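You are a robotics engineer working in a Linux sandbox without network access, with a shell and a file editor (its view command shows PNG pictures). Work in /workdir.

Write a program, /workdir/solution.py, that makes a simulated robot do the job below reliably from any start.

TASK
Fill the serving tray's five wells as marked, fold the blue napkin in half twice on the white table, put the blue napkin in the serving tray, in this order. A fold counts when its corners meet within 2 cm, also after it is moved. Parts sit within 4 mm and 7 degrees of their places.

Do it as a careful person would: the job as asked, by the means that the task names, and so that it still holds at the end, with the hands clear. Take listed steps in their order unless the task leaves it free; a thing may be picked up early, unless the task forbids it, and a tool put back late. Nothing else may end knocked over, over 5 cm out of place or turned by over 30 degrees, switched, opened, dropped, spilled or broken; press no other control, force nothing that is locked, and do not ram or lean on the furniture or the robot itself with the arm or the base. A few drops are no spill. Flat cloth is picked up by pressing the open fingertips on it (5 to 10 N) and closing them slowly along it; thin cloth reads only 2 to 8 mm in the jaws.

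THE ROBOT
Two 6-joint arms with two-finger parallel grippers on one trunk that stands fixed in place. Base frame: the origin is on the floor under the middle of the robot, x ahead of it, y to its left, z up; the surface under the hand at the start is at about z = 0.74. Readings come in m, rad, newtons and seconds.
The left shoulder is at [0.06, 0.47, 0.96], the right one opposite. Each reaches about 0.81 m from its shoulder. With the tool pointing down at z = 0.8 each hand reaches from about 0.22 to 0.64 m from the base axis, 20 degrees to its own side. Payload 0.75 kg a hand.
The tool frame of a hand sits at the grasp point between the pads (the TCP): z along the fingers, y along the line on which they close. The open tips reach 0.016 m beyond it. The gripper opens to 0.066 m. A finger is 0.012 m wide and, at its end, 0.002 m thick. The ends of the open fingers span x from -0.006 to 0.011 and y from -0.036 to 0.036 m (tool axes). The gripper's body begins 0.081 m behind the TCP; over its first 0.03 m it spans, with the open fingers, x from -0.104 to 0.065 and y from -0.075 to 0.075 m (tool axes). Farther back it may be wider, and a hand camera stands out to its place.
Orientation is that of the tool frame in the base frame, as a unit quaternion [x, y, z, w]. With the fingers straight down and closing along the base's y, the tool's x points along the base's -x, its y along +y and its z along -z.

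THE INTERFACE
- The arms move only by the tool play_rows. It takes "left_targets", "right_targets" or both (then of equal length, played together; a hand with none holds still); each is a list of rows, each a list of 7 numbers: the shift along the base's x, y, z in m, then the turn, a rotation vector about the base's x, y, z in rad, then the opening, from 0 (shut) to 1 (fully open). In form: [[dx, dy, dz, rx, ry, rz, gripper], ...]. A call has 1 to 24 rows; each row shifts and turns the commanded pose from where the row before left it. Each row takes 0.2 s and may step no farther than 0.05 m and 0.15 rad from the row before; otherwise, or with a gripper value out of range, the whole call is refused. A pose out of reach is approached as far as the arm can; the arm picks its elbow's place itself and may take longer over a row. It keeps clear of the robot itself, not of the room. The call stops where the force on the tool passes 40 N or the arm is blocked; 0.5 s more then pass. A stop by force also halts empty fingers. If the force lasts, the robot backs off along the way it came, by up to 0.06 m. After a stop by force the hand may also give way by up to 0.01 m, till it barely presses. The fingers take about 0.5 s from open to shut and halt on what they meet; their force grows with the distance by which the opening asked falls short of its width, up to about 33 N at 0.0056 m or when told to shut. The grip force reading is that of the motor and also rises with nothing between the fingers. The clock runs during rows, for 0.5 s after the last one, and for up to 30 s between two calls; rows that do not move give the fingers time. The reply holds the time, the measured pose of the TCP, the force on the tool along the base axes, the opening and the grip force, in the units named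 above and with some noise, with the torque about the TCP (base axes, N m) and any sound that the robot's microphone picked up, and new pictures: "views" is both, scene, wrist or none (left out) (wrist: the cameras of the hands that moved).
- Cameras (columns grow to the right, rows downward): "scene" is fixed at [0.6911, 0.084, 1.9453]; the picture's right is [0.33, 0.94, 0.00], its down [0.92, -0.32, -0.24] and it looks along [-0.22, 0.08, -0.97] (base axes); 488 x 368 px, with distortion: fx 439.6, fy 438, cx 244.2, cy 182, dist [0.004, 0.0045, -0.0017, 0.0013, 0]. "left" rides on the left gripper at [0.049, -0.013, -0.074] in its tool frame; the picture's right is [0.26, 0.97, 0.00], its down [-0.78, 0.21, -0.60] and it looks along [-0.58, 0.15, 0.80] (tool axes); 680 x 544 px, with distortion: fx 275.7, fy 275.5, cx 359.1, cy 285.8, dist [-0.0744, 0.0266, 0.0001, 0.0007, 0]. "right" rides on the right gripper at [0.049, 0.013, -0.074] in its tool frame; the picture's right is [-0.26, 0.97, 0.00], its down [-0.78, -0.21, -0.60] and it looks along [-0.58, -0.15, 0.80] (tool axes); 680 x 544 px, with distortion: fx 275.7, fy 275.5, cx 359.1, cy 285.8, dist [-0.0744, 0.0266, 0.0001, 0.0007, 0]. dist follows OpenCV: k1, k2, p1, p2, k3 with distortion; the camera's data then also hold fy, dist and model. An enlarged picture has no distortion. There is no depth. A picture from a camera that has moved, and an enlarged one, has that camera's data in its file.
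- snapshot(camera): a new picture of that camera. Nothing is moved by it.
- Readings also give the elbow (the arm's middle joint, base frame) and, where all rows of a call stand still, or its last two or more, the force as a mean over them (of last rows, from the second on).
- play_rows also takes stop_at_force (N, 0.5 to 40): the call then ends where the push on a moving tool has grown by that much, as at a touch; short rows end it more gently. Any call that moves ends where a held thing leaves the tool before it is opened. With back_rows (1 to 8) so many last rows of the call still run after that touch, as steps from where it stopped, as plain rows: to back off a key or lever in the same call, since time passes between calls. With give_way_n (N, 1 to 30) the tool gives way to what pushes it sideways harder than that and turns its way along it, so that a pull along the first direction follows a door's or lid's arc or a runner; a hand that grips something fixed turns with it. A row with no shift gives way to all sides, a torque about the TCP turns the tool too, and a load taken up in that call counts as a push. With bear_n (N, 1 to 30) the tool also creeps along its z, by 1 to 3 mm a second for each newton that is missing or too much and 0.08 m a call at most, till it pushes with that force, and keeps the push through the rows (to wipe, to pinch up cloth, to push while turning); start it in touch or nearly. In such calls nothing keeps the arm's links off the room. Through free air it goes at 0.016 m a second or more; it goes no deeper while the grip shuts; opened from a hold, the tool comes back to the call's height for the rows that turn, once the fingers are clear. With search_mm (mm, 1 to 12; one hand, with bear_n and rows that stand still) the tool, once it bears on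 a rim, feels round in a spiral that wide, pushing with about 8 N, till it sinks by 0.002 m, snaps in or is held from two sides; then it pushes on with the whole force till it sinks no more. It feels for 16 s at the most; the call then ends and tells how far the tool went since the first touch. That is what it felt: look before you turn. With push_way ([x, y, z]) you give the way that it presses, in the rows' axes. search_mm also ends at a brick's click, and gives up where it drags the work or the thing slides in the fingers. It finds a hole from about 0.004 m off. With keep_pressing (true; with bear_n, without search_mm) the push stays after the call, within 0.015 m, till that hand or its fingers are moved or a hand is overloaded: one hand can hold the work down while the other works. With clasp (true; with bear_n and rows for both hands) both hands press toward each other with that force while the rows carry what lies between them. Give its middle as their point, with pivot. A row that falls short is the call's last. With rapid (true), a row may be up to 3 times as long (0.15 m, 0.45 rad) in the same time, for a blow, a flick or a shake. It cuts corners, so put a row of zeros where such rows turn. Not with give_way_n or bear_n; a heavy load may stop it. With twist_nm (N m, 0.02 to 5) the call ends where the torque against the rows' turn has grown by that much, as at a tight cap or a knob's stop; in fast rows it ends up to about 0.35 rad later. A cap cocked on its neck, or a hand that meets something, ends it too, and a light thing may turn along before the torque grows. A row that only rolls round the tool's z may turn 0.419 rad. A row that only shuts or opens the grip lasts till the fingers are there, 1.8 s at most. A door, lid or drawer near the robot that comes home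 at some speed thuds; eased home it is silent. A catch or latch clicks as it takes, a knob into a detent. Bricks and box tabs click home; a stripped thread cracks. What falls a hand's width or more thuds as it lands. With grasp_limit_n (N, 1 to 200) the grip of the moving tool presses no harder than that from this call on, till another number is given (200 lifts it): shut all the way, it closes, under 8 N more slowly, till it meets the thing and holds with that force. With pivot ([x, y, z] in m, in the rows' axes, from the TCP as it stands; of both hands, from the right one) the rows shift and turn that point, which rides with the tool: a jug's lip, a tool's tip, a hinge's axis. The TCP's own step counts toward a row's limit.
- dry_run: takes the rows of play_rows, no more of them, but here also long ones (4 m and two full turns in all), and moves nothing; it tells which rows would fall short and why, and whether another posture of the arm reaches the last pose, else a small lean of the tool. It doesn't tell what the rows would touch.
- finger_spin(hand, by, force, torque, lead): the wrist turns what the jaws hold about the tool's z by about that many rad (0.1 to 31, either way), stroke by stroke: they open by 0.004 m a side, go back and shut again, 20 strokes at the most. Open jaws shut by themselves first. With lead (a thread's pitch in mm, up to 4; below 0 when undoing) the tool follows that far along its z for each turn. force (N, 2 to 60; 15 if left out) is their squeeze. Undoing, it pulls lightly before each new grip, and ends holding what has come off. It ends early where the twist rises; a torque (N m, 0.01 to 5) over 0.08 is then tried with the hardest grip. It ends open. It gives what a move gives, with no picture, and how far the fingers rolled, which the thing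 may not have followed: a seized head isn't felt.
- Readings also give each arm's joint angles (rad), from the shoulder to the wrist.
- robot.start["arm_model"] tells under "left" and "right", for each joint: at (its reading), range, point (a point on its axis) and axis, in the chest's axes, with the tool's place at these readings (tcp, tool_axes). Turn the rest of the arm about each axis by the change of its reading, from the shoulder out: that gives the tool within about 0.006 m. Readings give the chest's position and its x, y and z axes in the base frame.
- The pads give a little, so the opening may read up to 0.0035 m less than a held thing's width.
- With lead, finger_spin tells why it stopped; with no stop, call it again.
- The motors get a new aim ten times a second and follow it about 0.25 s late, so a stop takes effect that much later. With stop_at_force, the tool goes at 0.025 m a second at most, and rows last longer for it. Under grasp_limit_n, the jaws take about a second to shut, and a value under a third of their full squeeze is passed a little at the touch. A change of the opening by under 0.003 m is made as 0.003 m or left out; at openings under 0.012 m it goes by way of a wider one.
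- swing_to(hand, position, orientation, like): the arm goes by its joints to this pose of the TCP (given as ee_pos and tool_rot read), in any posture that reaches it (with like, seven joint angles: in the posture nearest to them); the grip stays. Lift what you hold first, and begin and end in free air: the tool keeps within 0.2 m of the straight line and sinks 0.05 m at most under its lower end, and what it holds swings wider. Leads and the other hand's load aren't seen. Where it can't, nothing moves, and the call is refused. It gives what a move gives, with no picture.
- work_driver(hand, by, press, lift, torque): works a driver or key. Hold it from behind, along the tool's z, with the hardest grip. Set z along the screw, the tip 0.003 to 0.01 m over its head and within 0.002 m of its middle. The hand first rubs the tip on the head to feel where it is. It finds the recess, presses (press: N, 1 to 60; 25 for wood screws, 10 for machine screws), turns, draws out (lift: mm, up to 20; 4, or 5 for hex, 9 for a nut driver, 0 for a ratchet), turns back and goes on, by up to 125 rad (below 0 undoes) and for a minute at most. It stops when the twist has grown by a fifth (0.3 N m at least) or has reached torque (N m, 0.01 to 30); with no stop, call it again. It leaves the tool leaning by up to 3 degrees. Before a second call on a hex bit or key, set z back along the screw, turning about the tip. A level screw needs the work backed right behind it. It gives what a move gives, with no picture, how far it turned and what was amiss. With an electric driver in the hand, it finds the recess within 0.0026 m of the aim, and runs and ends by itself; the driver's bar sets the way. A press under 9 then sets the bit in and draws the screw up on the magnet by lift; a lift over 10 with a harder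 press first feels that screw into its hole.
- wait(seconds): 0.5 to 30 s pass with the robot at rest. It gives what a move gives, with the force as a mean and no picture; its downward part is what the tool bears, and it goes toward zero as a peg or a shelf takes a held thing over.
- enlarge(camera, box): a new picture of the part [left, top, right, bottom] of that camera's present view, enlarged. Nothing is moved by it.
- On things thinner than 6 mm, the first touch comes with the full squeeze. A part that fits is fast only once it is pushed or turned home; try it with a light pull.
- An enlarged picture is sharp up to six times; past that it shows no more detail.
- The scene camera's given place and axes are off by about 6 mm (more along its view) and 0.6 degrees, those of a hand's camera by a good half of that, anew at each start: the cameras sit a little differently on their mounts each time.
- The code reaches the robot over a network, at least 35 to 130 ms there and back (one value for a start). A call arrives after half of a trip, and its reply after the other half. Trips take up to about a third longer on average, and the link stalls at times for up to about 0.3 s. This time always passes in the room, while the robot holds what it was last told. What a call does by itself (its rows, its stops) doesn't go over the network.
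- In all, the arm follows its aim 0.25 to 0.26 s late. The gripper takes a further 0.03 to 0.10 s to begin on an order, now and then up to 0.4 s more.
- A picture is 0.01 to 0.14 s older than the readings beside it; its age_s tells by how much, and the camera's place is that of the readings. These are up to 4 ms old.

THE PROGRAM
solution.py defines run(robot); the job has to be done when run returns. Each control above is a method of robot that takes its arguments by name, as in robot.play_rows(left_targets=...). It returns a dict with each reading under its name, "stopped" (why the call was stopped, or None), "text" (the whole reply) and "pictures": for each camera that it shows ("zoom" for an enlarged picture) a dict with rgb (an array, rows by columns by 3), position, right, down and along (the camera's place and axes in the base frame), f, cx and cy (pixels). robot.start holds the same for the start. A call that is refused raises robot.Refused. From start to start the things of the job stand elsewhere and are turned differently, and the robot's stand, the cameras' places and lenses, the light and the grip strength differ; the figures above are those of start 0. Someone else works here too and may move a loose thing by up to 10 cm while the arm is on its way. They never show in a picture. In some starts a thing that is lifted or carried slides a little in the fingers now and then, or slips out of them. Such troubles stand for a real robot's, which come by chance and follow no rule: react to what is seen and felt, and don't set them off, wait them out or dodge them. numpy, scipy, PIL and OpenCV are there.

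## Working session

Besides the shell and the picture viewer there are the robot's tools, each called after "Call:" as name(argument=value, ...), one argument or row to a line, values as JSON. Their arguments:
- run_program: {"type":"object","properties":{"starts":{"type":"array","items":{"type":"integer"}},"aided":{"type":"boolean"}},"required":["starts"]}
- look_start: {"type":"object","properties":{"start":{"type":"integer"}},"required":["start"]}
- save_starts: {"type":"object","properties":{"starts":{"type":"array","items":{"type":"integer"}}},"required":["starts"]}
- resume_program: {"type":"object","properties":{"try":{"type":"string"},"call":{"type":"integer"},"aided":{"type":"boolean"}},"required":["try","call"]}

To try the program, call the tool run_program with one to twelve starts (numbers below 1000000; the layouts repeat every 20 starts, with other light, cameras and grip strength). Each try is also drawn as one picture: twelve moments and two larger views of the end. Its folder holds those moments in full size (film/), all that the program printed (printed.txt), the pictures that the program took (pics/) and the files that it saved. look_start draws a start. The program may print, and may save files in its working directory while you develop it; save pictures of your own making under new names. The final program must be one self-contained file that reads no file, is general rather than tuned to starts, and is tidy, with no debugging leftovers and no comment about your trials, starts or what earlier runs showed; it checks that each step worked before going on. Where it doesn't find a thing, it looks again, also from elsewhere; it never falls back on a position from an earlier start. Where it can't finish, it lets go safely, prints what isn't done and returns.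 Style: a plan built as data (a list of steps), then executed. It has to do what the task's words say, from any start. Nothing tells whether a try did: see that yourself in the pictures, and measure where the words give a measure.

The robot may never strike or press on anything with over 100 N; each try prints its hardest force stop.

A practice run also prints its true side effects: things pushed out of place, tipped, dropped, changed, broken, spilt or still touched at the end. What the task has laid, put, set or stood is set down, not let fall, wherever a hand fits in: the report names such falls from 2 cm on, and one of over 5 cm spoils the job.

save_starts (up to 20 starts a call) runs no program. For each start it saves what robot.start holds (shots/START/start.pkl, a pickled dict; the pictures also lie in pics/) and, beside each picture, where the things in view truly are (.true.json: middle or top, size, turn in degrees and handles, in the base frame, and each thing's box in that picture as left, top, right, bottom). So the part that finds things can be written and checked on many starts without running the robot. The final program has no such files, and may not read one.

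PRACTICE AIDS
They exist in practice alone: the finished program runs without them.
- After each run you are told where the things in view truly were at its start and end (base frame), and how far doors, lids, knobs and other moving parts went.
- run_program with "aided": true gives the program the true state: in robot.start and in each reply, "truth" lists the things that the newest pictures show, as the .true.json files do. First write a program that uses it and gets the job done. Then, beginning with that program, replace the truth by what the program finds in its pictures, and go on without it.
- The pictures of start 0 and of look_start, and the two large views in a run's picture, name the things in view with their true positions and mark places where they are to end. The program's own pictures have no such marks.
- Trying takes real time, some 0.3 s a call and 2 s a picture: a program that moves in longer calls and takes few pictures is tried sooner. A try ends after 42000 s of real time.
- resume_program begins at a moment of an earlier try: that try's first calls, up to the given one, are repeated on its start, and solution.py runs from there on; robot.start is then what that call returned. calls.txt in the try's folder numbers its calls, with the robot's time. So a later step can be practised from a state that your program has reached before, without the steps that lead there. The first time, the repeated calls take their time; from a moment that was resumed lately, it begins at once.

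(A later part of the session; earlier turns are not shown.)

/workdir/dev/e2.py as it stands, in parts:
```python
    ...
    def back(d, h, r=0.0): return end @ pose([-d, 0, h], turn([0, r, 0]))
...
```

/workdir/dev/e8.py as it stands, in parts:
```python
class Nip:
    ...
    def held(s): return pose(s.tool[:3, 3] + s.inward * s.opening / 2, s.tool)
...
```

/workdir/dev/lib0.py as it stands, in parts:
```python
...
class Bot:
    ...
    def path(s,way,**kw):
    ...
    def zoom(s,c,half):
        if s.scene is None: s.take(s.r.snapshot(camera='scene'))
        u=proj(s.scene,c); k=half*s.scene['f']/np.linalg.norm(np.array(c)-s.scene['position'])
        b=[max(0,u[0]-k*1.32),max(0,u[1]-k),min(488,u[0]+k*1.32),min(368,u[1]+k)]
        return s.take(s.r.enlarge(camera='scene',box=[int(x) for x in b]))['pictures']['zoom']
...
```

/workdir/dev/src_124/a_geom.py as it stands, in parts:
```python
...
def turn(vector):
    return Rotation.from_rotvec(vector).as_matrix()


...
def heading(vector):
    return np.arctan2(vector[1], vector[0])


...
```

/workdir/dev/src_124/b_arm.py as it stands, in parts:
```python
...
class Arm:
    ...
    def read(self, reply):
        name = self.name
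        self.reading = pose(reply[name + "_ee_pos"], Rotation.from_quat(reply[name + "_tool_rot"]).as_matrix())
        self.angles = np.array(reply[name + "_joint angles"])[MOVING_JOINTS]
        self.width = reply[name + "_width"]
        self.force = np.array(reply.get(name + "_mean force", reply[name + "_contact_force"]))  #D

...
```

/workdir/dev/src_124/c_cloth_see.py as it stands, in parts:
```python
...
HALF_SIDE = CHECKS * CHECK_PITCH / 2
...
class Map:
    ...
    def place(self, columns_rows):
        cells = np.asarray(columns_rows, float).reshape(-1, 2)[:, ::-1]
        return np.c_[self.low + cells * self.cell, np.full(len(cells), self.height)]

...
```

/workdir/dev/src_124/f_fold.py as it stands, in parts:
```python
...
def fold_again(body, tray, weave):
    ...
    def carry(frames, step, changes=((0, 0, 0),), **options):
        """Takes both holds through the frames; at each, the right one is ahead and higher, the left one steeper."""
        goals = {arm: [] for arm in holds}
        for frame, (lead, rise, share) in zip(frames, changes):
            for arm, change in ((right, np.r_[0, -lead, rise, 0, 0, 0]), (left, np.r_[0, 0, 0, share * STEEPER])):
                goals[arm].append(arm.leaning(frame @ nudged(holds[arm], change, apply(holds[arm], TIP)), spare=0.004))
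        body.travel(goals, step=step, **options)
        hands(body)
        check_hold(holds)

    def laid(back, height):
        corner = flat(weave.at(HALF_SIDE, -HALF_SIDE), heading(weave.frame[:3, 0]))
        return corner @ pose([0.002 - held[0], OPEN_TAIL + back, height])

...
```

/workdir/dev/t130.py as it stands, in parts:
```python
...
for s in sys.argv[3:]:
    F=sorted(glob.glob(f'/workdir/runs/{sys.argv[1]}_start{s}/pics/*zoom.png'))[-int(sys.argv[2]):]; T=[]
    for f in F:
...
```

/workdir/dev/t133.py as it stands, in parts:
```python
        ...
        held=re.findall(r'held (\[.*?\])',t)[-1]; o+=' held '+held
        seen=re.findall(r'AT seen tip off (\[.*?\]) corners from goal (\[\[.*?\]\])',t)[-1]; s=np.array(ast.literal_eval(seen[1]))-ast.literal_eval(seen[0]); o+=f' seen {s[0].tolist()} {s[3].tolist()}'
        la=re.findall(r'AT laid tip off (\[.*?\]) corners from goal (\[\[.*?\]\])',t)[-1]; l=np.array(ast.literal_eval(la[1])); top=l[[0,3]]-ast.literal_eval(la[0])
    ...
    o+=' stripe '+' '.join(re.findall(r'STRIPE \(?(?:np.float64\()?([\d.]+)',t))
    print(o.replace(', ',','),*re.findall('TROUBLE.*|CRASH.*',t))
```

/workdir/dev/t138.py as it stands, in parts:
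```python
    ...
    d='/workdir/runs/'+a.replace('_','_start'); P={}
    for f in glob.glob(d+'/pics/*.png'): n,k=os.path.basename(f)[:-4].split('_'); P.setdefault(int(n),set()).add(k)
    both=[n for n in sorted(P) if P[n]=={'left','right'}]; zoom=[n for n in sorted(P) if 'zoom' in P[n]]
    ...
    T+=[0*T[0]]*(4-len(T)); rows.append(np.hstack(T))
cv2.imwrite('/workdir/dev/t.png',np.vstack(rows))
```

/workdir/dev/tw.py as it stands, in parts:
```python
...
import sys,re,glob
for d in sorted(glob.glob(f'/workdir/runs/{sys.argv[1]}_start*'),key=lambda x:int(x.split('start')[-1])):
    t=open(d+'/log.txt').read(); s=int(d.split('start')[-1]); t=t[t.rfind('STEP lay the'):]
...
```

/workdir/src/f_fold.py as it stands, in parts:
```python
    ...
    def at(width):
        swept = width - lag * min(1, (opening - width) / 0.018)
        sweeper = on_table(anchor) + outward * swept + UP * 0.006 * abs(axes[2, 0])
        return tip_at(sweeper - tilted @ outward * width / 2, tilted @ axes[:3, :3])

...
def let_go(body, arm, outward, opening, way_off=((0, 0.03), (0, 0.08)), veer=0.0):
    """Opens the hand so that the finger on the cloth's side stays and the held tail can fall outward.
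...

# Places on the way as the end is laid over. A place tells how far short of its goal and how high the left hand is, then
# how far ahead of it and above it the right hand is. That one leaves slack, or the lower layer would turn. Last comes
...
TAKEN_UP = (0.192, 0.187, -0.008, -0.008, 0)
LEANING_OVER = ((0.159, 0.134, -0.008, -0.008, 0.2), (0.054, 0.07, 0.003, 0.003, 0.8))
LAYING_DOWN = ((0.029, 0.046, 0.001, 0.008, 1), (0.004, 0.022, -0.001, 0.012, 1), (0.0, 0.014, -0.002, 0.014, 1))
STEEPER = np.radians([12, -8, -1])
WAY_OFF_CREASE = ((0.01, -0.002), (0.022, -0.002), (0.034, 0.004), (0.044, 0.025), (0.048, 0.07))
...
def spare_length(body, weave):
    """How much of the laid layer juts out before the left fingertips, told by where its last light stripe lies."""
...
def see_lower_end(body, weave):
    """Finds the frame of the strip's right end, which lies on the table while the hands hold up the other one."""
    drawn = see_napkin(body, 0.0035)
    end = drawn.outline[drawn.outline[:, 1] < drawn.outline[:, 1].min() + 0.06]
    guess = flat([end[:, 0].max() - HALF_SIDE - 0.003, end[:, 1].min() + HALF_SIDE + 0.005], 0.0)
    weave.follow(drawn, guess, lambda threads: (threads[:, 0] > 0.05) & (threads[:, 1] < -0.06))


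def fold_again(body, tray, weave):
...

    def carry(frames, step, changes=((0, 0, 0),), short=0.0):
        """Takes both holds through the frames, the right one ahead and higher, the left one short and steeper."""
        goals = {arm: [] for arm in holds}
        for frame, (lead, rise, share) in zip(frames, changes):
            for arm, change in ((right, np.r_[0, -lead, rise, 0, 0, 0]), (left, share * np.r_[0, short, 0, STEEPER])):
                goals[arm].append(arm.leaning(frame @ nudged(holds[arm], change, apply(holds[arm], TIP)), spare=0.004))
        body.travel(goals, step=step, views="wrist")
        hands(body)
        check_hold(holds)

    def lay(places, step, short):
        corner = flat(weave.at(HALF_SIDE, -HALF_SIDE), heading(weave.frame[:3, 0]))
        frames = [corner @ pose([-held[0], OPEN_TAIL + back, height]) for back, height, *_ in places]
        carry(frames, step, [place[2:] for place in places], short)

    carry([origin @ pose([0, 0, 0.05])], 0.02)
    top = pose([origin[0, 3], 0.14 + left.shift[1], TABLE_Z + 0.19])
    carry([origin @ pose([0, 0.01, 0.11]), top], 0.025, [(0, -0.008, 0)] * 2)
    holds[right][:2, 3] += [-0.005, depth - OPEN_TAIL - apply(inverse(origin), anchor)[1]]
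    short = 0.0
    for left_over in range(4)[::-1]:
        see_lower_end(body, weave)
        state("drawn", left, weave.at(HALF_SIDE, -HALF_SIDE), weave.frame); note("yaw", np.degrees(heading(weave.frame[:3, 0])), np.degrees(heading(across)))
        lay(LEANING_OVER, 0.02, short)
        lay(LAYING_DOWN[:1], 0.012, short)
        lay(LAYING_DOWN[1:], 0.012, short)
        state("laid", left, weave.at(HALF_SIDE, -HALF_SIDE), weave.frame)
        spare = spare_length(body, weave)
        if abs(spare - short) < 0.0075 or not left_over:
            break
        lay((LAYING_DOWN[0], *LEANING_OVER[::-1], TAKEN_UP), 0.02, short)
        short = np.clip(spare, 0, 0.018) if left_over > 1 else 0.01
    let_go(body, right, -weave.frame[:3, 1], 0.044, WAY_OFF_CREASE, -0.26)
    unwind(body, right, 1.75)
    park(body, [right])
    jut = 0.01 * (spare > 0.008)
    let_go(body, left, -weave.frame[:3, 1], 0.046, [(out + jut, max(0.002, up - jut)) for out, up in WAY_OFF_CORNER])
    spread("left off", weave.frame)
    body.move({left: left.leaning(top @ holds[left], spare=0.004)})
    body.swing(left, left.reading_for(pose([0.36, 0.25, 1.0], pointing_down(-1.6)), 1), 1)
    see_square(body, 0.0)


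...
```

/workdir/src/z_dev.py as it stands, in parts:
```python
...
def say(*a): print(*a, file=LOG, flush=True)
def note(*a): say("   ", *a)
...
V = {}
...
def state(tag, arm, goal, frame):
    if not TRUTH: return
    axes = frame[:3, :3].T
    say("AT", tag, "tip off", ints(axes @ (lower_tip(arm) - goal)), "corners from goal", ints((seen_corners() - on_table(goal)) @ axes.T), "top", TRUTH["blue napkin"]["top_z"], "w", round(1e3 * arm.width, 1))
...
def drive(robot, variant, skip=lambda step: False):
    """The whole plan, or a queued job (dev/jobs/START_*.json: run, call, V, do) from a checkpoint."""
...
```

```bash
cd /workdir; cp dev/solution_130.py solution.py; python3 dev/t133.py 130 | sed 's/seen.*tip/tip/'; for r in 562 552 551 565; do echo $r; grep -h "STRIPE\|AT laid\|TROUBLE" runs/130_start$r/log.txt | sed 's/, /,/g; s/corners from goal//' | cut -c1-110 | paste - -; done; tail -22 runs/130_start574/log.txt | cut -c1-170 | grep -v "NAPKIN\|bearings"
```

```text
130 550 held [30,32,-11] tip [-31,39,11] low [2,1] top [[32,22,21],[21,15,19]] table 12 [[7,6],[-5,4]] stripe 30.4
130 551 held [31,30,-11] tip [-31,54,15] low [2,-6] top [[28,24,22],[21,14,22]] table 16 [[1,-14],[-2,-14]] stripe 16.9 21.4 14.9
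130 552 held [32,27,-9] tip [-32,54,15] low [3,-6] top [[30,27,16],[21,17,21]] table 17 [[9,-13],[-2,-16]] stripe 16.4 18.9 28.9
130 554 held [32,28,-11] tip [-30,38,14] low [6,2] top [[33,20,23],[23,12,21]] table 10 [[6,1],[-4,1]] stripe 30.9
130 555 held [35,28,-9] tip [-35,39,10] low [0,1] top [[34,17,26],[23,10,26]] table 12 [[6,-1],[-6,-2]] stripe 32.4
130 557 held [33,29,-11] tip [-32,38,13] low [2,2] top [[29,13,30],[19,12,26]] table 11 [[6,-4],[-5,-5]] stripe 30.9
130 558 held [32,29,-8] tip [-31,36,15] low [2,2] top [[37,22,23],[24,15,24]] table 11 [[10,-1],[-2,-2]] stripe 32.4
130 559 held [32,28,-10] tip [-31,37,14] low [2,3] top [[27,24,25],[22,15,23]] table 6 [[4,0],[-2,-2]] stripe 30.9
130 560 held [31,28,-8] tip [-30,37,13] low [2,2] top [[33,18,23],[22,13,23]] table 10 [[9,0],[-2,0]] stripe 30.9
130 562 held [31,29,-9] tip [-31,52,14] low [6,-5] top [[28,29,17],[20,17,21]] table 18 [[8,-12],[-1,-17]] stripe 16.9 17.9 21.9
130 565 held [31,28,-10] tip [-33,50,14] low [0,-11] top [[27,31,14],[22,17,21]] table 17 [[8,-9],[-3,-16]] stripe 15.4 18.9
130 574 stripe  TROUBLE the napkin has slipped out of the fingers
562
AT laid tip off [-31,36,16]  [[-2,64,36],[3,4,1],[3,0,1],[-11,51,38]] top 0.779 w 2.0	STRIPE 16.9 0.27
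AT laid tip off [-31,49,13]  [[-2,79,30],[4,-7,1],[3,-12,1],[-11,65,35]] top 0.777 w 2.0	STRIPE 17.9 0.06
AT laid tip off [-31,52,14]  [[-3,81,31],[6,-3,1],[6,-7,1],[-11,69,35]] top 0.776 w 2.0	STRIPE 21.9 0.06
552
AT laid tip off [-32,35,16]  [[0,62,34],[2,4,1],[2,1,1],[-10,53,36]] top 0.776 w 1.9	STRIPE 16.4 0.45
AT laid tip off [-31,51,16]  [[-1,79,32],[3,-8,1],[2,-11,1],[-10,68,37]] top 0.777 w 1.9	STRIPE 18.9 0.03
AT laid tip off [-32,54,15]  [[-2,81,31],[3,-4,1],[3,-7,1],[-11,71,36]] top 0.777 w 1.9	STRIPE 28.9 0.05
551
AT laid tip off [-30,36,16]  [[-2,62,35],[2,1,1],[1,-4,1],[-8,50,38]] top 0.778 w 2.0	STRIPE 16.9 0.43
AT laid tip off [-29,50,15]  [[0,75,35],[2,-8,1],[1,-13,1],[-9,66,37]] top 0.777 w 2.0	STRIPE 21.4 0.04
AT laid tip off [-31,54,15]  [[-3,78,37],[2,-4,1],[2,-9,1],[-10,68,37]] top 0.779 w 2.0	STRIPE 14.9 0.06
565
AT laid tip off [-31,36,17]  [[-4,67,30],[2,5,1],[2,1,2],[-9,55,35]] top 0.776 w 2.0	STRIPE 15.4 0.4
AT laid tip off [-33,50,14]  [[-6,81,28],[1,-10,1],[0,-12,2],[-11,67,35]] top 0.775 w 2.0	STRIPE 18.9 0.06
[24] t=51.1 (137) | r [ 346.9 -291.   857.2] e[ 1.5 -0.2  1.4] F[-0.  1. -5.] w20.4 
[25] t=55.0 (148) | r [ 241.8 -499.8 1002. ] e[1.9 0.1 2.2] F[ 1.  0. -4.] w20.4 
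SPREAD fold1 372 [[1, 369, 1], [0, 3, 1], [0, -3, 1], [-7, 363, 2]] at [529, -305] top 0.761 0.52
    sides [-1, 180, 0, 179]
STEP take the folded napkin's open corner 27
[28] t=56.8 (156) | r [ 239.6 -500.  1000.6] e[-0.3 -0.1  0.8] F[5. 1. 4.] w20.4 
[31] t=61.4 (176) | r [ 457.5 -153.2  854.5] e[ 2.6 -1.   3.8] F[-8. -6.  1.] w60.2 
[32] t=62.8 (182) | r [ 455.  -155.6  768.7] e[ 1.5 -2.5  0.9] F[ 1. -1.  3.] w60.2 
[33] t=65.4 (194) | r [ 453.9 -152.8  759.3] e[ 0.3  0.3 -8.5] F[-2. -2.  6.] w60.2 
    pressed right [-1.1 -0.7  3.3] [-0.3  0.1  0.7]
AT pinned tip off [-4, 4, 2] corners from goal [[162, 41, 1], [163, -325, 1], [161, -331, 1], [154, 35, 2]] top 0.762 w 2.4
[34] t=67.3 (203) | l [368.   22.3 776.3] e[ 1.   1.6 -0.4] F[ 3. -1.  3.] w54.7 
AT open tip off [1, 2, 0] corners from goal [[162, 41, 1], [163, -325, 1], [161, -331, 1], [155, 35, 2]] top 0.759 w 54.7
[35] t=71.7 (220) | l [494.6  29.3 777.3] e[-2.5 -1.2  0.5] F[-7.  6.  4.] w54.7 
AT slid tip off [-2, -1, 1] corners from goal [[114, -64, 1], [25, -337, 1], [23, -342, 1], [104, -65, 2]] top 0.775 w 54.7
[36] t=74.4 (231) | l [496.6  32.8 777. ] e[1.2 0.6 0.2] F[-10.   5.   5.] w54.7 
AT round tip off [1, 1, 0] corners from goal [[112, -62, 1], [25, -337, 1], [23, -342, 1], [103, -64, 2]] top 0.775 w 54.7
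[37] t=76.5 (238) | l [493.2  46.5 758.9] e[-1.3  1.1 -3. ] F[ 4. -3. -1.] w0.0 
AT shut tip off [-1, 1, 3] corners from goal [[112, -62, 1], [25, -337, 1], [23, -342, 1], [103, -64, 2]] top 0.775 w 0.0
[38] t=77.9 (241) | r [ 455.6 -148.3  857.6] e[1.7 4.1 3.6] F[ 0. -0. -4.] w60.2 
TROUBLE the napkin has slipped out of the fingers
```

```bash
cd /workdir; cat > dev/t139.py <<'EOF'
"""last zoom picture and right view at the first laid pose: t139.py RUN START..."""
import sys,glob,cv2,numpy as np,os
A=[];B=[]
for s in sys.argv[2:]:
    d=f'/workdir/runs/{sys.argv[1]}_start{s}'; P={}
    for f in glob.glob(d+'/pics/*.png'): n,k=os.path.basename(f)[:-4].split('_'); P.setdefault(int(n),set()).add(k)
    both=[n for n in sorted(P) if P[n]=={'left','right'}]; zoom=[n for n in sorted(P) if 'zoom' in P[n]]; laid=[]
    for z in zoom:
        after=[n for n in both if n>z and not any(z<y<n for y in zoom)]
        if len(after) in (3,4): laid.append(after[2])
    im=cv2.imread(f'{d}/pics/{zoom[-1]:03d}_zoom.png'); h,w=im.shape[:2]; im=cv2.resize(im[int(h*.25):int(h*.75),int(w*.25):int(w*.75)],(256,256),interpolation=cv2.INTER_AREA); cv2.putText(im,s,(4,14),0,0.5,(0,0,255),2); A.append(im)
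    n=[x for x in laid if x>50][0]; B.append(cv2.resize(cv2.imread(f'{d}/pics/{n:03d}_right.png')[40:380,190:530],(256,256),interpolation=cv2.INTER_AREA))
cv2.imwrite('/workdir/dev/t.png',np.vstack([np.hstack(A),np.hstack(B)]))
EOF
python3 dev/t139.py 130 562 552 551 565 554 558; cp dev/t.png dev/t1.png; python3 - <<'EOF'
import cv2,glob,numpy as np
F=sorted(glob.glob('/workdir/runs/130_start574/pics/*_left.png'))[-5:]; Z=sorted(glob.glob('/workdir/runs/130_start574/pics/*_zoom.png'))[-1]
T=[cv2.resize(cv2.imread(f),(256,205),interpolation=cv2.INTER_AREA) for f in [Z]+F]
cv2.imwrite('/workdir/dev/t.png',np.vstack([cv2.imread('/workdir/dev/t1.png'),np.hstack(T)]))
EOF
```

```text
(no output)
```

View /workdir/dev/t.png

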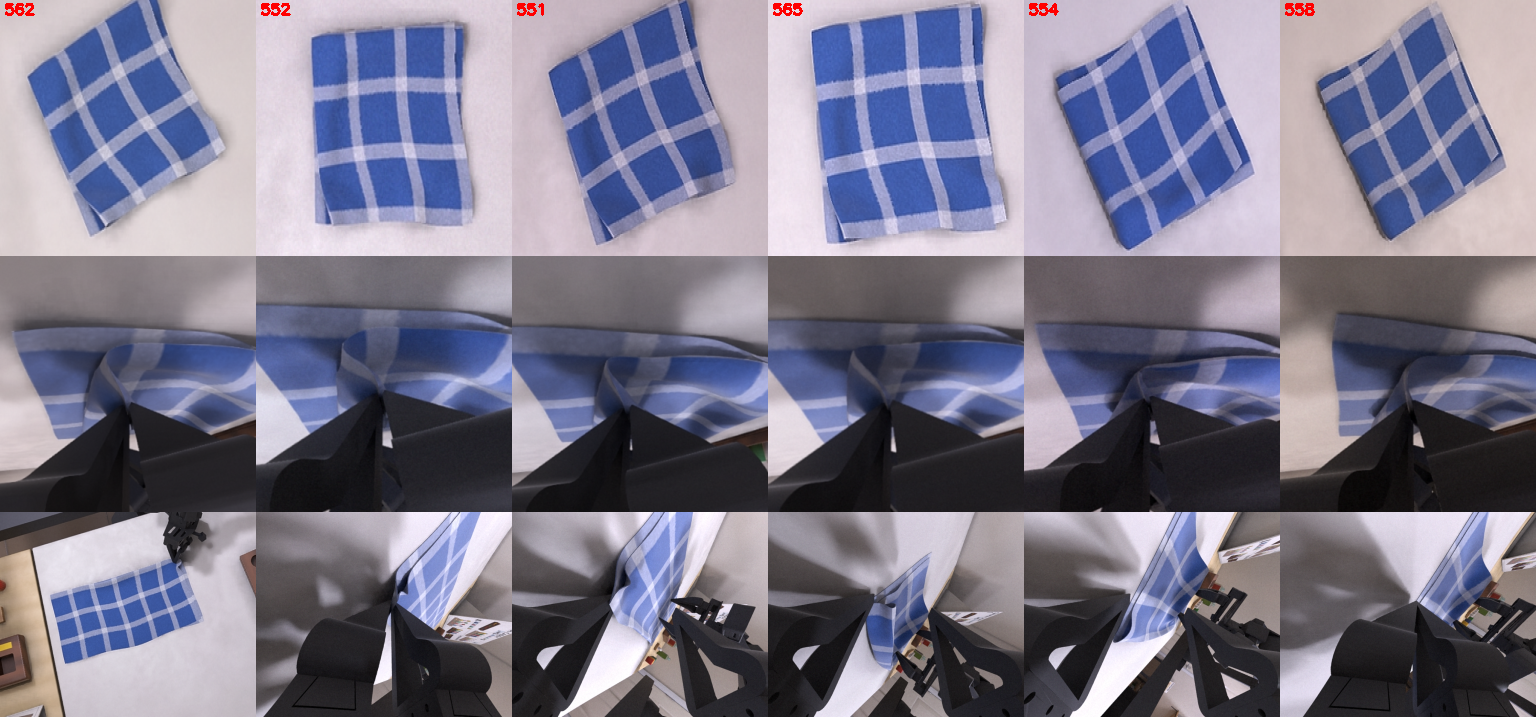

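```bash
cd /workdir; python3 - <<'EOF'
p='src/f_fold.py'; t=open(p).read()
a=t.index('    short = 0.0\n    for left_over'); b=t.index('    let_go(body, right, -weave')
t=t[:a]+'''    short = 0.0
    for index, (kind, down, low) in enumerate(V["ways"]):
        see_lower_end(body, weave)
        state("drawn", left, weave.at(HALF_SIDE, -HALF_SIDE), weave.frame); note("yaw", np.degrees(heading(weave.frame[:3, 0])), np.degrees(heading(across)))
        over = ((0.145 + down, 0.148 - down, -0.008, -0.008, 0.2), (0.08, 0.056, 0.003, 0.003, 0.8) if low else LEANING_OVER[1])
        middle = (0.034, 0.034, 0.001, 0.008, 1) if low else LAYING_DOWN[0]
        lay(over, 0.02, short)
        lay([middle], 0.012, short)
        lay(LAYING_DOWN[1:], 0.012, short)
        say("WAY", kind)
        state("laid", left, weave.at(HALF_SIDE, -HALF_SIDE), weave.frame)
        spare = spare_length(body, weave)
        if index == len(V["ways"]) - 1:
            break
        lay((LAYING_DOWN[0], *LEANING_OVER[::-1], TAKEN_UP), 0.02, short)
'''+t[b:]
open(p,'w').write(t)
EOF
cat > dev/e39.py <<'EOF'
W = {"H28": (0.028, 0), "L28": (0.028, 1), "H42": (0.042, 0), "L42": (0.042, 1), "H0": (0.0, 0), "L14": (0.014, 1)}
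ORDERS = [["H28", "L42", "H0", "L28"], ["L28", "H42", "H0", "H28"], ["L42", "L14", "H0", "H42"]]
STARTS = [552, 562, 551, 565, 557, 560, 567, 554, 553, 549, 556, 564]
def trial(robot): drive(robot, lambda s: {"ways": [(k, *W[k]) for k in ORDERS[STARTS.index(s) % 3]]}, lambda step: step.action in (fill_well, lay_in_tray, straighten, check_tray))
EOF
cat > dev/t140.py <<'EOF'
"""one line per run with each lay-over: t140.py RUN"""
import sys,re,ast,glob,numpy as np
for d in sorted(glob.glob(f'/workdir/runs/{sys.argv[1]}_start*')):
    t=open(d+'/log.txt').read(); o=d[-3:]
    for k,tip,c,top,s,w in re.findall(r'WAY (\S+)\nAT laid tip off (\[.*?\]) corners from goal (\[\[.*?\]\]) top (\S+).*\nSTRIPE (\S+) (\S+)',t):
        l=np.array(ast.literal_eval(c))[1:3,:2].mean(0); o+=f' | {k} tip {ast.literal_eval(tip)[1]} low {l[0]:.0f},{l[1]:.0f} s {float(s):.0f}{"?" if float(w)<0.2 else ""}'
    b=re.findall(r'SPREAD left off (\d+) (\[\[.*?\]\]).*top (\S+)',t)
    if b: o+=f' || {b[-1][0]} {np.array(ast.literal_eval(b[-1][1]))[[0,3],:2].tolist()} {b[-1][2]}'
    print(o.replace(', ',','),*re.findall('TROUBLE.*|CRASH.*',t))
EOF
dev/build.sh dev/e39.py
```

```text
built
```

Call:
run_program(
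  starts=[552,562,551,565,557,560,567,554,553],
  aided=true,
)

```text
start 552: the program ran to its end; ended at 169 s after 87 calls; force stops 0; side effects: none; picture: runs/131_start552/film.png
truly, at the start (base frame, m): serving tray middle [0.477, 0.351, 0.756], turned -92.0 degrees; juice glass middle [0.464, 0.266, 0.786], turned -92.0 degrees; green dip pot middle [0.37, 0.315, 0.769], turned -92.0 degrees; yellow butter pot middle [0.374, 0.415, 0.767], turned -92.0 degrees; white salt shaker middle [0.47, 0.446, 0.773], turned -92.0 degrees; black pepper shaker middle [0.467, 0.361, 0.773], turned -92.0 degrees; blue napkin middle [0.453, -0.127, 0.74], its own corners [[0.232, 0.016, 0.741], [0.311, -0.338, 0.741], [0.664, -0.266, 0.741], [0.585, 0.088, 0.741]], 100% lying open; white table top [0.52, 0.08, 0.74], turned -90.0 degrees; serving tray top [0.435, 0.353, 0.746], turned -92.0 degrees
truly, at the end (base frame, m): serving tray middle [0.477, 0.351, 0.756], turned -92.0 degrees; juice glass middle [0.464, 0.266, 0.786], turned -92.0 degrees; green dip pot middle [0.37, 0.315, 0.769], turned -92.0 degrees; yellow butter pot middle [0.374, 0.415, 0.767], turned -92.0 degrees; white salt shaker middle [0.47, 0.446, 0.773], turned -92.0 degrees; black pepper shaker middle [0.467, 0.361, 0.773], turned -92.0 degrees; blue napkin middle [0.477, 0.018, 0.744], its own corners [[0.551, -0.083, 0.741], [0.545, -0.081, 0.741], [0.543, -0.083, 0.741], [0.538, -0.081, 0.742]], 27% lying open; white table top [0.52, 0.08, 0.74], turned -90.0 degrees; serving tray top [0.435, 0.353, 0.746], turned -92.0 degrees; yellow screw cap middle [0.28, -0.543, 0.757], turned 0.0 degrees; red screw cap middle [0.28, -0.478, 0.757], turned 0.0 degrees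; blue screw cap middle [0.28, -0.608, 0.757], turned 0.0 degrees; white dripper middle [0.355, -0.503, 0.76], turned 0.0 degrees; white dripper middle [0.355, -0.551, 0.76], turned 0.0 degrees; white dripper middle [0.355, -0.599, 0.76], turned 0.0 degrees; dripper stand middle [0.355, -0.575, 0.748], turned -90.0 degrees

start 562: the program ran to its end; ended at 156 s after 81 calls; force stops 0; side effects: none; picture: runs/131_start562/film.png
truly, at the start (base frame, m): serving tray middle [0.565, 0.343, 0.756], turned -88.0 degrees; juice glass middle [0.557, 0.258, 0.786], turned -88.0 degrees; green dip pot middle [0.461, 0.3, 0.769], turned -88.0 degrees; yellow butter pot middle [0.458, 0.4, 0.767], turned -88.0 degrees; white salt shaker middle [0.552, 0.438, 0.773], turned -88.0 degrees; black pepper shaker middle [0.554, 0.353, 0.773], turned -88.0 degrees; blue napkin middle [0.442, -0.074, 0.74], its own corners [[0.27, 0.125, 0.741], [0.247, -0.237, 0.741], [0.606, -0.266, 0.741], [0.628, 0.096, 0.741]], 100% lying open; white table top [0.52, 0.13, 0.74], turned -90.0 degrees; serving tray top [0.523, 0.342, 0.746], turned -88.0 degrees
truly, at the end (base frame, m): serving tray middle [0.565, 0.343, 0.756], turned -88.0 degrees; juice glass middle [0.557, 0.258, 0.786], turned -88.0 degrees; green dip pot middle [0.461, 0.3, 0.769], turned -88.0 degrees; yellow butter pot middle [0.458, 0.4, 0.767], turned -88.0 degrees; white salt shaker middle [0.552, 0.438, 0.773], turned -88.0 degrees; black pepper shaker middle [0.554, 0.353, 0.773], turned -88.0 degrees; blue napkin middle [0.487, 0.005, 0.744], its own corners [[0.58, -0.084, 0.741], [0.574, -0.07, 0.741], [0.573, -0.074, 0.741], [0.568, -0.085, 0.741]], 27% lying open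; white table top [0.52, 0.13, 0.74], turned -90.0 degrees; serving tray top [0.523, 0.342, 0.746], turned -88.0 degrees; yellow screw cap middle [0.28, -0.493, 0.757], turned 0.0 degrees; blue screw cap middle [0.28, -0.558, 0.757], turned 0.0 degrees; red screw cap middle [0.28, -0.428, 0.757], turned 0.0 degrees; white dripper middle [0.355, -0.501, 0.76], turned 0.0 degrees; white dripper middle [0.355, -0.549, 0.76], turned 0.0 degrees; green screw cap middle [0.28, -0.623, 0.757], turned 0.0 degrees; white dripper middle [0.355, -0.453, 0.76], turned 0.0 degrees

start 551: the program ran to its end; ended at 168 s after 87 calls; force stops 0; side effects: none; picture: runs/131_start551/film.png
truly, at the start (base frame, m): serving tray middle [0.527, 0.384, 0.756], turned 85.0 degrees; juice glass middle [0.544, 0.468, 0.786], turned 85.0 degrees; green dip pot middle [0.635, 0.415, 0.769], turned 85.0 degrees; yellow butter pot middle [0.627, 0.316, 0.767], turned 85.0 degrees; white salt shaker middle [0.529, 0.289, 0.773], turned 85.0 degrees; black pepper shaker middle [0.536, 0.373, 0.773], turned 85.0 degrees; blue napkin middle [0.467, -0.003, 0.74], its own corners [[0.259, 0.158, 0.741], [0.308, -0.202, 0.741], [0.665, -0.159, 0.741], [0.616, 0.201, 0.741]], 100% lying open; white table top [0.52, 0.18, 0.74], turned -90.0 degrees; serving tray top [0.569, 0.381, 0.746], turned 85.0 degrees
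truly, at the end (base frame, m): serving tray middle [0.527, 0.384, 0.756], turned 85.0 degrees; juice glass middle [0.544, 0.468, 0.786], turned 85.0 degrees; green dip pot middle [0.635, 0.415, 0.769], turned 85.0 degrees; yellow butter pot middle [0.627, 0.316, 0.767], turned 85.0 degrees; white salt shaker middle [0.529, 0.289, 0.773], turned 85.0 degrees; black pepper shaker middle [0.536, 0.373, 0.773], turned 85.0 degrees; blue napkin middle [0.487, 0.017, 0.744], its own corners [[0.555, -0.09, 0.741], [0.549, -0.083, 0.741], [0.546, -0.086, 0.741], [0.544, -0.088, 0.743]], 27% lying open; white table top [0.52, 0.18, 0.74], turned -90.0 degrees; serving tray top [0.569, 0.381, 0.746], turned 85.0 degrees; blue screw cap middle [0.28, -0.508, 0.757], turned 0.0 degrees; yellow screw cap middle [0.28, -0.443, 0.757], turned 0.0 degrees; green screw cap middle [0.28, -0.573, 0.757], turned 0.0 degrees; white dripper middle [0.355, -0.499, 0.76], turned 0.0 degrees; white dripper middle [0.355, -0.547, 0.76], turned 0.0 degrees; white dripper middle [0.355, -0.451, 0.76], turned 0.0 degrees; red screw cap middle [0.28, -0.378, 0.757], turned 0.0 degrees

start 565: the program ran to its end; ended at 155 s after 81 calls; force stops 0; side effects: none; picture: runs/131_start565/film.png
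truly, at the start (base frame, m): serving tray middle [0.476, 0.392, 0.756], turned 81.0 degrees; juice glass middle [0.499, 0.475, 0.786], turned 81.0 degrees; green dip pot middle [0.586, 0.416, 0.769], turned 81.0 degrees; yellow butter pot middle [0.57, 0.317, 0.767], turned 81.0 degrees; white salt shaker middle [0.471, 0.297, 0.773], turned 81.0 degrees; black pepper shaker middle [0.484, 0.381, 0.773], turned 81.0 degrees; blue napkin middle [0.479, -0.053, 0.74], its own corners [[0.296, 0.136, 0.741], [0.293, -0.227, 0.741], [0.653, -0.236, 0.741], [0.656, 0.127, 0.741]], 100% lying open; white table top [0.57, 0.13, 0.74], turned -90.0 degrees; serving tray top [0.517, 0.386, 0.746], turned 81.0 degrees
truly, at the end (base frame, m): serving tray middle [0.476, 0.392, 0.756], turned 81.0 degrees; juice glass middle [0.499, 0.475, 0.786], turned 81.0 degrees; green dip pot middle [0.586, 0.416, 0.769], turned 81.0 degrees; yellow butter pot middle [0.57, 0.317, 0.767], turned 81.0 degrees; white salt shaker middle [0.471, 0.297, 0.773], turned 81.0 degrees; black pepper shaker middle [0.484, 0.381, 0.773], turned 81.0 degrees; blue napkin middle [0.473, -0.001, 0.744], its own corners [[0.577, -0.069, 0.742], [0.571, -0.069, 0.741], [0.573, -0.072, 0.742], [0.567, -0.072, 0.743]], 27% lying open; white table top [0.57, 0.13, 0.74], turned -90.0 degrees; serving tray top [0.517, 0.386, 0.746], turned 81.0 degrees; yellow screw cap middle [0.33, -0.493, 0.757], turned 0.0 degrees; blue screw cap middle [0.33, -0.558, 0.757], turned 0.0 degrees; red screw cap middle [0.33, -0.428, 0.757], turned 0.0 degrees; green screw cap middle [0.33, -0.623, 0.757], turned 0.0 degrees; white dripper middle [0.405, -0.549, 0.76], turned 0.0 degrees; dripper stand middle [0.405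, -0.525, 0.748], turned -90.0 degrees; white dripper middle [0.405, -0.597, 0.76], turned 0.0 degrees

start 557: the program ran to its end; ended at 179 s after 92 calls; force stops 0; side effects: none; picture: runs/131_start557/film.png
truly, at the start (base frame, m): serving tray middle [0.561, 0.351, 0.756], turned 78.0 degrees; juice glass middle [0.588, 0.432, 0.786], turned 78.0 degrees; green dip pot middle [0.672, 0.369, 0.769], turned 78.0 degrees; yellow butter pot middle [0.652, 0.271, 0.767], turned 78.0 degrees; white salt shaker middle [0.552, 0.256, 0.773], turned 78.0 degrees; black pepper shaker middle [0.569, 0.339, 0.773], turned 78.0 degrees; blue napkin middle [0.495, -0.02, 0.74], its own corners [[0.311, 0.169, 0.741], [0.309, -0.194, 0.741], [0.67, -0.203, 0.741], [0.672, 0.161, 0.741]], 100% lying open; white table top [0.57, 0.13, 0.74], turned -90.0 degrees; serving tray top [0.602, 0.343, 0.746], turned 78.0 degrees
truly, at the end (base frame, m): serving tray middle [0.561, 0.351, 0.756], turned 78.0 degrees; juice glass middle [0.588, 0.432, 0.786], turned 78.0 degrees; green dip pot middle [0.672, 0.369, 0.769], turned 78.0 degrees; yellow butter pot middle [0.652, 0.271, 0.767], turned 78.0 degrees; white salt shaker middle [0.552, 0.256, 0.773], turned 78.0 degrees; black pepper shaker middle [0.569, 0.339, 0.773], turned 78.0 degrees; blue napkin middle [0.468, 0.009, 0.744], its own corners [[0.564, -0.077, 0.741], [0.558, -0.066, 0.741], [0.558, -0.068, 0.742], [0.555, -0.078, 0.741]], 26% lying open; white table top [0.57, 0.13, 0.74], turned -90.0 degrees; serving tray top [0.602, 0.343, 0.746], turned 78.0 degrees; yellow screw cap middle [0.33, -0.493, 0.757], turned 0.0 degrees; blue screw cap middle [0.33, -0.558,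 0.757], turned 0.0 degrees; red screw cap middle [0.33, -0.428, 0.757], turned 0.0 degrees; green screw cap middle [0.33, -0.623, 0.757], turned 0.0 degrees; white dripper middle [0.405, -0.501, 0.76], turned 0.0 degrees; white dripper middle [0.405, -0.549, 0.76], turned 0.0 degrees; dripper stand middle [0.405, -0.525, 0.748], turned -90.0 degrees

start 560: the program ran to its end; ended at 181 s after 87 calls; force stops 0; side effects: none; picture: runs/131_start560/film.png
truly, at the start (base frame, m): serving tray middle [0.568, 0.34, 0.756], turned 86.0 degrees; juice glass middle [0.585, 0.424, 0.786], turned 86.0 degrees; green dip pot middle [0.676, 0.372, 0.769], turned 86.0 degrees; yellow butter pot middle [0.668, 0.272, 0.767], turned 86.0 degrees; white salt shaker middle [0.571, 0.245, 0.773], turned 86.0 degrees; black pepper shaker middle [0.578, 0.329, 0.773], turned 86.0 degrees; blue napkin middle [0.445, -0.02, 0.74], its own corners [[0.261, 0.169, 0.741], [0.259, -0.194, 0.741], [0.62, -0.203, 0.741], [0.622, 0.161, 0.741]], 100% lying open; white table top [0.52, 0.13, 0.74], turned -90.0 degrees; serving tray top [0.61, 0.337, 0.746], turned 86.0 degrees
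truly, at the end (base frame, m): serving tray middle [0.568, 0.34, 0.756], turned 86.0 degrees; juice glass middle [0.585, 0.424, 0.786], turned 86.0 degrees; green dip pot middle [0.676, 0.372, 0.769], turned 86.0 degrees; yellow butter pot middle [0.668, 0.272, 0.767], turned 86.0 degrees; white salt shaker middle [0.571, 0.245, 0.773], turned 86.0 degrees; black pepper shaker middle [0.578, 0.329, 0.773], turned 86.0 degrees; blue napkin middle [0.486, 0.009, 0.744], its own corners [[0.569, -0.086, 0.741], [0.56, -0.083, 0.741], [0.56, -0.086, 0.742], [0.558, -0.086, 0.743]], 27% lying open; white table top [0.52, 0.13, 0.74], turned -90.0 degrees; serving tray top [0.61, 0.337, 0.746], turned 86.0 degrees; yellow screw cap middle [0.28, -0.493, 0.757], turned 0.0 degrees; blue screw cap middle [0.28, -0.558, 0.757], turned 0.0 degrees; red screw cap middle [0.28, -0.428, 0.757], turned 0.0 degrees; white dripper middle [0.355, -0.501, 0.76], turned 0.0 degrees; white dripper middle [0.355, -0.549, 0.76], turned 0.0 degrees; white dripper middle [0.355, -0.453, 0.76], turned 0.0 degrees; green screw cap middle [0.28, -0.623, 0.757], turned 0.0 degrees

start 567: the program ran to its end; ended at 165 s after 87 calls; force stops 0; side effects: none; picture: runs/131_start567/film.png
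truly, at the start (base frame, m): serving tray middle [0.461, 0.385, 0.756], turned 177.0 degrees; juice glass middle [0.377, 0.399, 0.786], turned 177.0 degrees; green dip pot middle [0.427, 0.492, 0.769], turned 177.0 degrees; yellow butter pot middle [0.526, 0.487, 0.767], turned 177.0 degrees; white salt shaker middle [0.557, 0.39, 0.773], turned 177.0 degrees; black pepper shaker middle [0.472, 0.394, 0.773], turned 177.0 degrees; blue napkin middle [0.481, -0.078, 0.74], its own corners [[0.306, 0.119, 0.741], [0.288, -0.244, 0.741], [0.647, -0.268, 0.741], [0.665, 0.094, 0.741]], 100% lying open; white table top [0.57, 0.13, 0.74], turned -90.0 degrees; serving tray top [0.463, 0.426, 0.746], turned 177.0 degrees
truly, at the end (base frame, m): serving tray middle [0.461, 0.385, 0.756], turned 177.0 degrees; juice glass middle [0.377, 0.399, 0.786], turned 177.0 degrees; green dip pot middle [0.427, 0.492, 0.769], turned 177.0 degrees; yellow butter pot middle [0.526, 0.487, 0.767], turned 177.0 degrees; white salt shaker middle [0.557, 0.39, 0.773], turned 177.0 degrees; black pepper shaker middle [0.472, 0.394, 0.773], turned 177.0 degrees; blue napkin middle [0.495, 0.015, 0.743], its own corners [[0.564, -0.092, 0.742], [0.553, -0.086, 0.741], [0.551, -0.089, 0.742], [0.551, -0.092, 0.743]], 27% lying open; white table top [0.57, 0.13, 0.74], turned -90.0 degrees; serving tray top [0.463, 0.426, 0.746], turned 177.0 degrees; yellow screw cap middle [0.33, -0.493, 0.757], turned 0.0 degrees; blue screw cap middle [0.33, -0.558, 0.757], turned 0.0 degrees; red screw cap middle [0.33, -0.428, 0.757], turned 0.0 degrees; green screw cap middle [0.33, -0.623, 0.757], turned 0.0 degrees; white dripper middle [0.405, -0.501, 0.76], turned 0.0 degrees; white dripper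 middle [0.405, -0.453, 0.76], turned 0.0 degrees; white dripper middle [0.405, -0.549, 0.76], turned 0.0 degrees

start 554: the program ran to its end; ended at 161 s after 84 calls; force stops 0; side effects: none; picture: runs/131_start554/film.png
truly, at the start (base frame, m): serving tray middle [0.528, 0.38, 0.756], turned -174.0 degrees; juice glass middle [0.442, 0.38, 0.786], turned -174.0 degrees; green dip pot middle [0.476, 0.48, 0.769], turned -174.0 degrees; yellow butter pot middle [0.576, 0.491, 0.767], turned -174.0 degrees; white salt shaker middle [0.621, 0.4, 0.773], turned -174.0 degrees; black pepper shaker middle [0.537, 0.391, 0.773], turned -174.0 degrees; blue napkin middle [0.434, -0.046, 0.74], its own corners [[0.232, 0.123, 0.741], [0.268, -0.239, 0.741], [0.627, -0.209, 0.741], [0.59, 0.152, 0.741]], 100% lying open; white table top [0.52, 0.13, 0.74], turned -90.0 degrees; serving tray top [0.523, 0.421, 0.746], turned -174.0 degrees
truly, at the end (base frame, m): serving tray middle [0.528, 0.38, 0.756], turned -174.0 degrees; juice glass middle [0.442, 0.38, 0.786], turned -174.0 degrees; green dip pot middle [0.476, 0.48, 0.769], turned -174.0 degrees; yellow butter pot middle [0.576, 0.491, 0.767], turned -174.0 degrees; white salt shaker middle [0.621, 0.4, 0.773], turned -174.0 degrees; black pepper shaker middle [0.537, 0.391, 0.773], turned -174.0 degrees; blue napkin middle [0.457, -0.018, 0.744], its own corners [[0.568, -0.088, 0.741], [0.556, -0.076, 0.741], [0.555, -0.08, 0.741], [0.558, -0.089, 0.741]], 26% lying open; white table top [0.52, 0.13, 0.74], turned -90.0 degrees; serving tray top [0.523, 0.421, 0.746], turned -174.0 degrees; yellow screw cap middle [0.28, -0.493, 0.757], turned 0.0 degrees; blue screw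 cap middle [0.28, -0.558, 0.757], turned 0.0 degrees; red screw cap middle [0.28, -0.428, 0.757], turned 0.0 degrees; white dripper middle [0.355, -0.501, 0.76], turned 0.0 degrees; white dripper middle [0.355, -0.549, 0.76], turned 0.0 degrees; green screw cap middle [0.28, -0.623, 0.757], turned 0.0 degrees; white dripper middle [0.355, -0.453, 0.76], turned 0.0 degrees

start 553: the program ran to its end; ended at 180 s after 84 calls; force stops 0; side effects: none; picture: runs/131_start553/film.png
truly, at the start (base frame, m): serving tray middle [0.611, 0.399, 0.756], turned 2.0 degrees; juice glass middle [0.696, 0.392, 0.786], turned 2.0 degrees; green dip pot middle [0.655, 0.296, 0.769], turned 2.0 degrees; yellow butter pot middle [0.555, 0.292, 0.767], turned 2.0 degrees; white salt shaker middle [0.516, 0.385, 0.773], turned 2.0 degrees; black pepper shaker middle [0.601, 0.388, 0.773], turned 2.0 degrees; blue napkin middle [0.434, -0.015, 0.74], its own corners [[0.254, 0.178, 0.741], [0.245, -0.185, 0.741], [0.605, -0.201, 0.741], [0.614, 0.162, 0.741]], 100% lying open; white table top [0.52, 0.18, 0.74], turned -90.0 degrees; serving tray top [0.612, 0.357, 0.746], turned 2.0 degrees; red screw cap middle [0.28, -0.378, 0.757], turned 0.0 degrees; white dripper middle [0.355, -0.403, 0.76], turned 0.0 degrees
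truly, at the end (base frame, m): serving tray middle [0.611, 0.399, 0.756], turned 2.0 degrees; juice glass middle [0.696, 0.392, 0.786], turned 2.0 degrees; green dip pot middle [0.655, 0.296, 0.769], turned 2.0 degrees; yellow butter pot middle [0.555, 0.292, 0.767], turned 2.0 degrees; white salt shaker middle [0.516, 0.385, 0.773], turned 2.0 degrees; black pepper shaker middle [0.601, 0.388, 0.773], turned 2.0 degrees; blue napkin middle [0.472, -0.019, 0.744], its own corners [[0.575, -0.1, 0.741], [0.569, -0.081, 0.741], [0.568, -0.083, 0.741], [0.567, -0.099, 0.741]], 26% lying open; white table top [0.52, 0.18, 0.74], turned -90.0 degrees; serving tray top [0.612, 0.357, 0.746], turned 2.0 degrees; blue screw cap middle [0.28, -0.508, 0.757], turned 0.0 degrees; yellow screw cap middle [0.28, -0.443, 0.757], turned 0.0 degrees; green screw cap middle [0.28, -0.573, 0.757], turned 0.0 degrees; white dripper middle [0.355, -0.499, 0.76], turned 0.0 degrees; white dripper middle [0.355, -0.547, 0.76], turned 0.0 degrees; white dripper middle [0.355, -0.451, 0.76], turned 0.0 degrees; red screw cap middle [0.28, -0.378, 0.757], turned 0.0 degrees
```

```bash
cd /workdir; cp dev/solution_130.py solution.py; python3 dev/t140.py 131
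```

```text
551 | L42 tip 38 low 2,-1 s 31 | L14 tip 36 low 0,0 s 31 | H0 tip 37 low 0,-1 s 31 | H42 tip 36 low 0,0 s 31 || 11 [[9,-4],[-3,-4]] 0.764
552 | H28 tip 39 low 2,4 s 31 | L42 tip 38 low 3,2 s 32 | H0 tip 37 low 1,3 s 31 | L28 tip 37 low 2,2 s 32 || 13 [[7,1],[-6,-1]] 0.765
553 | L42 tip 36 low 12,2 s 32 | L14 tip 37 low 10,2 s 32 | H0 tip 36 low 2,-2 s 17 | H42 tip 36 low 3,-2 s 17 || 20 [[6,-18],[-2,-17]] 0.761
554 | L28 tip 37 low 9,2 s 31 | H42 tip 37 low 4,7 s 28 | H0 tip 36 low 1,-4 s 16 | H28 tip 37 low 2,-4 s 17 || 17 [[12,-11],[2,-11]] 0.761
557 | L28 tip 37 low 6,0 s 32 | H42 tip 39 low 2,10 s 29 | H0 tip 35 low 1,4 s 27 | H28 tip 37 low 2,5 s 27 || 13 [[7,-10],[-2,-11]] 0.762
560 | L42 tip 37 low 2,-1 s 31 | L14 tip 38 low 2,-0 s 31 | H0 tip 37 low 1,1 s 31 | H42 tip 38 low 3,0 s 31 || 11 [[9,0],[-2,-2]] 0.765
562 | L28 tip 36 low 8,2 s 33 | H42 tip 34 low 4,4 s 25 | H0 tip 34 low 3,4 s 27 | H28 tip 33 low 3,4 s 28 || 16 [[7,-12],[-5,-13]] 0.768
565 | H28 tip 37 low 4,4 s 30 | L42 tip 36 low 4,4 s 31 | H0 tip 36 low 4,4 s 30 | L28 tip 35 low 3,2 s 30 || 11 [[5,1],[-5,-1]] 0.767
567 | H28 tip 37 low 2,2 s 32 | L42 tip 38 low 1,0 s 31 | H0 tip 37 low 0,2 s 31 | L28 tip 35 low 1,2 s 33 || 13 [[13,-1],[0,-5]] 0.762
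```

```bash
cd /workdir; python3 - <<'EOF'
p='src/f_fold.py'; t=open(p).read()
a=t.index('    short = 0.0\n    for index, (kind'); b=t.index('    let_go(body, right, -weave')
t=t[:a]+'''    for left_over in range(3)[::-1]:
        see_lower_end(body, weave)
        state("drawn", left, weave.at(HALF_SIDE, -HALF_SIDE), weave.frame); note("yaw", np.degrees(heading(weave.frame[:3, 0])), np.degrees(heading(across)))
        for places, step in zip(V.get("lay", LAY_OVER), (0.02, 0.012, 0.012)):
            lay(places, step)
        say("WAY", V.get("kind"))
        state("laid", left, weave.at(HALF_SIDE, -HALF_SIDE), weave.frame)
        spare = spare_length(body, weave)
        if spare < 0.008 or not left_over:
            break
        lay(TAKE_UP, 0.02)
'''+t[b:]
t=t.replace('''    def carry(frames, step, changes=((0, 0, 0),), short=0.0):
        """Takes both holds through the frames, the right one ahead and higher, the left one short and steeper."""''','''    def carry(frames, step, changes=((0, 0, 0),)):
        """Takes both holds through the frames; at each, the right one is ahead and higher, the left one steeper."""''')
t=t.replace("(left, share * np.r_[0, short, 0, STEEPER])):","(left, np.r_[0, 0, 0, share * STEEPER])):")
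t=t.replace("def lay(places, step, short):","def lay(places, step):").replace("[place[2:] for place in places], short)","[place[2:] for place in places])").replace('[-held[0], OPEN','[0.002 - held[0], OPEN')
a=t.index('# Places on the way as'); b=t.index('STEEPER = ')
t=t[:a]+'''# Stretches of the way as the end is laid over. A place tells how far short of its goal and how high the left hand is,
# then how far ahead of it and above it the right hand is. That one leaves slack, or the lower layer would turn. Last
# comes the share of STEEPER by which the left hand has turned, so that the held tail will fall off its finger.
# The way is low: cloth that sags between the hands and the fold would roll the fold too far, and it never rolls back.
LAY_OVER = (((0.159, 0.134, -0.008, -0.008, 0.2), (0.08, 0.056, 0.003, 0.003, 0.8)),
            ((0.034, 0.034, 0.001, 0.008, 1),),
            ((0.004, 0.022, -0.001, 0.012, 1), (0.0, 0.014, -0.002, 0.014, 1)))
TAKE_UP = ((0.029, 0.046, 0.001, 0.008, 1), (0.054, 0.07, 0.003, 0.003, 0.8), (0.192, 0.187, -0.008, -0.008, 0))
'''+t[b:]
open(p,'w').write(t)
EOF
cat > dev/e39.py <<'EOF'
SLACK = (((0.159, 0.134, -0.01, -0.008, 0.2), (0.08, 0.056, -0.007, -0.002, 0.8)), ((0.034, 0.034, -0.006, 0.004, 1),), ((0.004, 0.022, -0.004, 0.012, 1), (0.0, 0.014, -0.002, 0.014, 1)))
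STARTS = [552, 562, 551, 565, 557, 560, 567, 554, 553, 549, 574, 564]
def trial(robot): drive(robot, lambda s: {"kind": "slack", "lay": SLACK} if STARTS.index(s) % 2 else {"kind": "plain"}, lambda step: step.action in (fill_well, lay_in_tray, straighten, check_tray))
EOF
dev/build.sh dev/e39.py
```

```text
built
```

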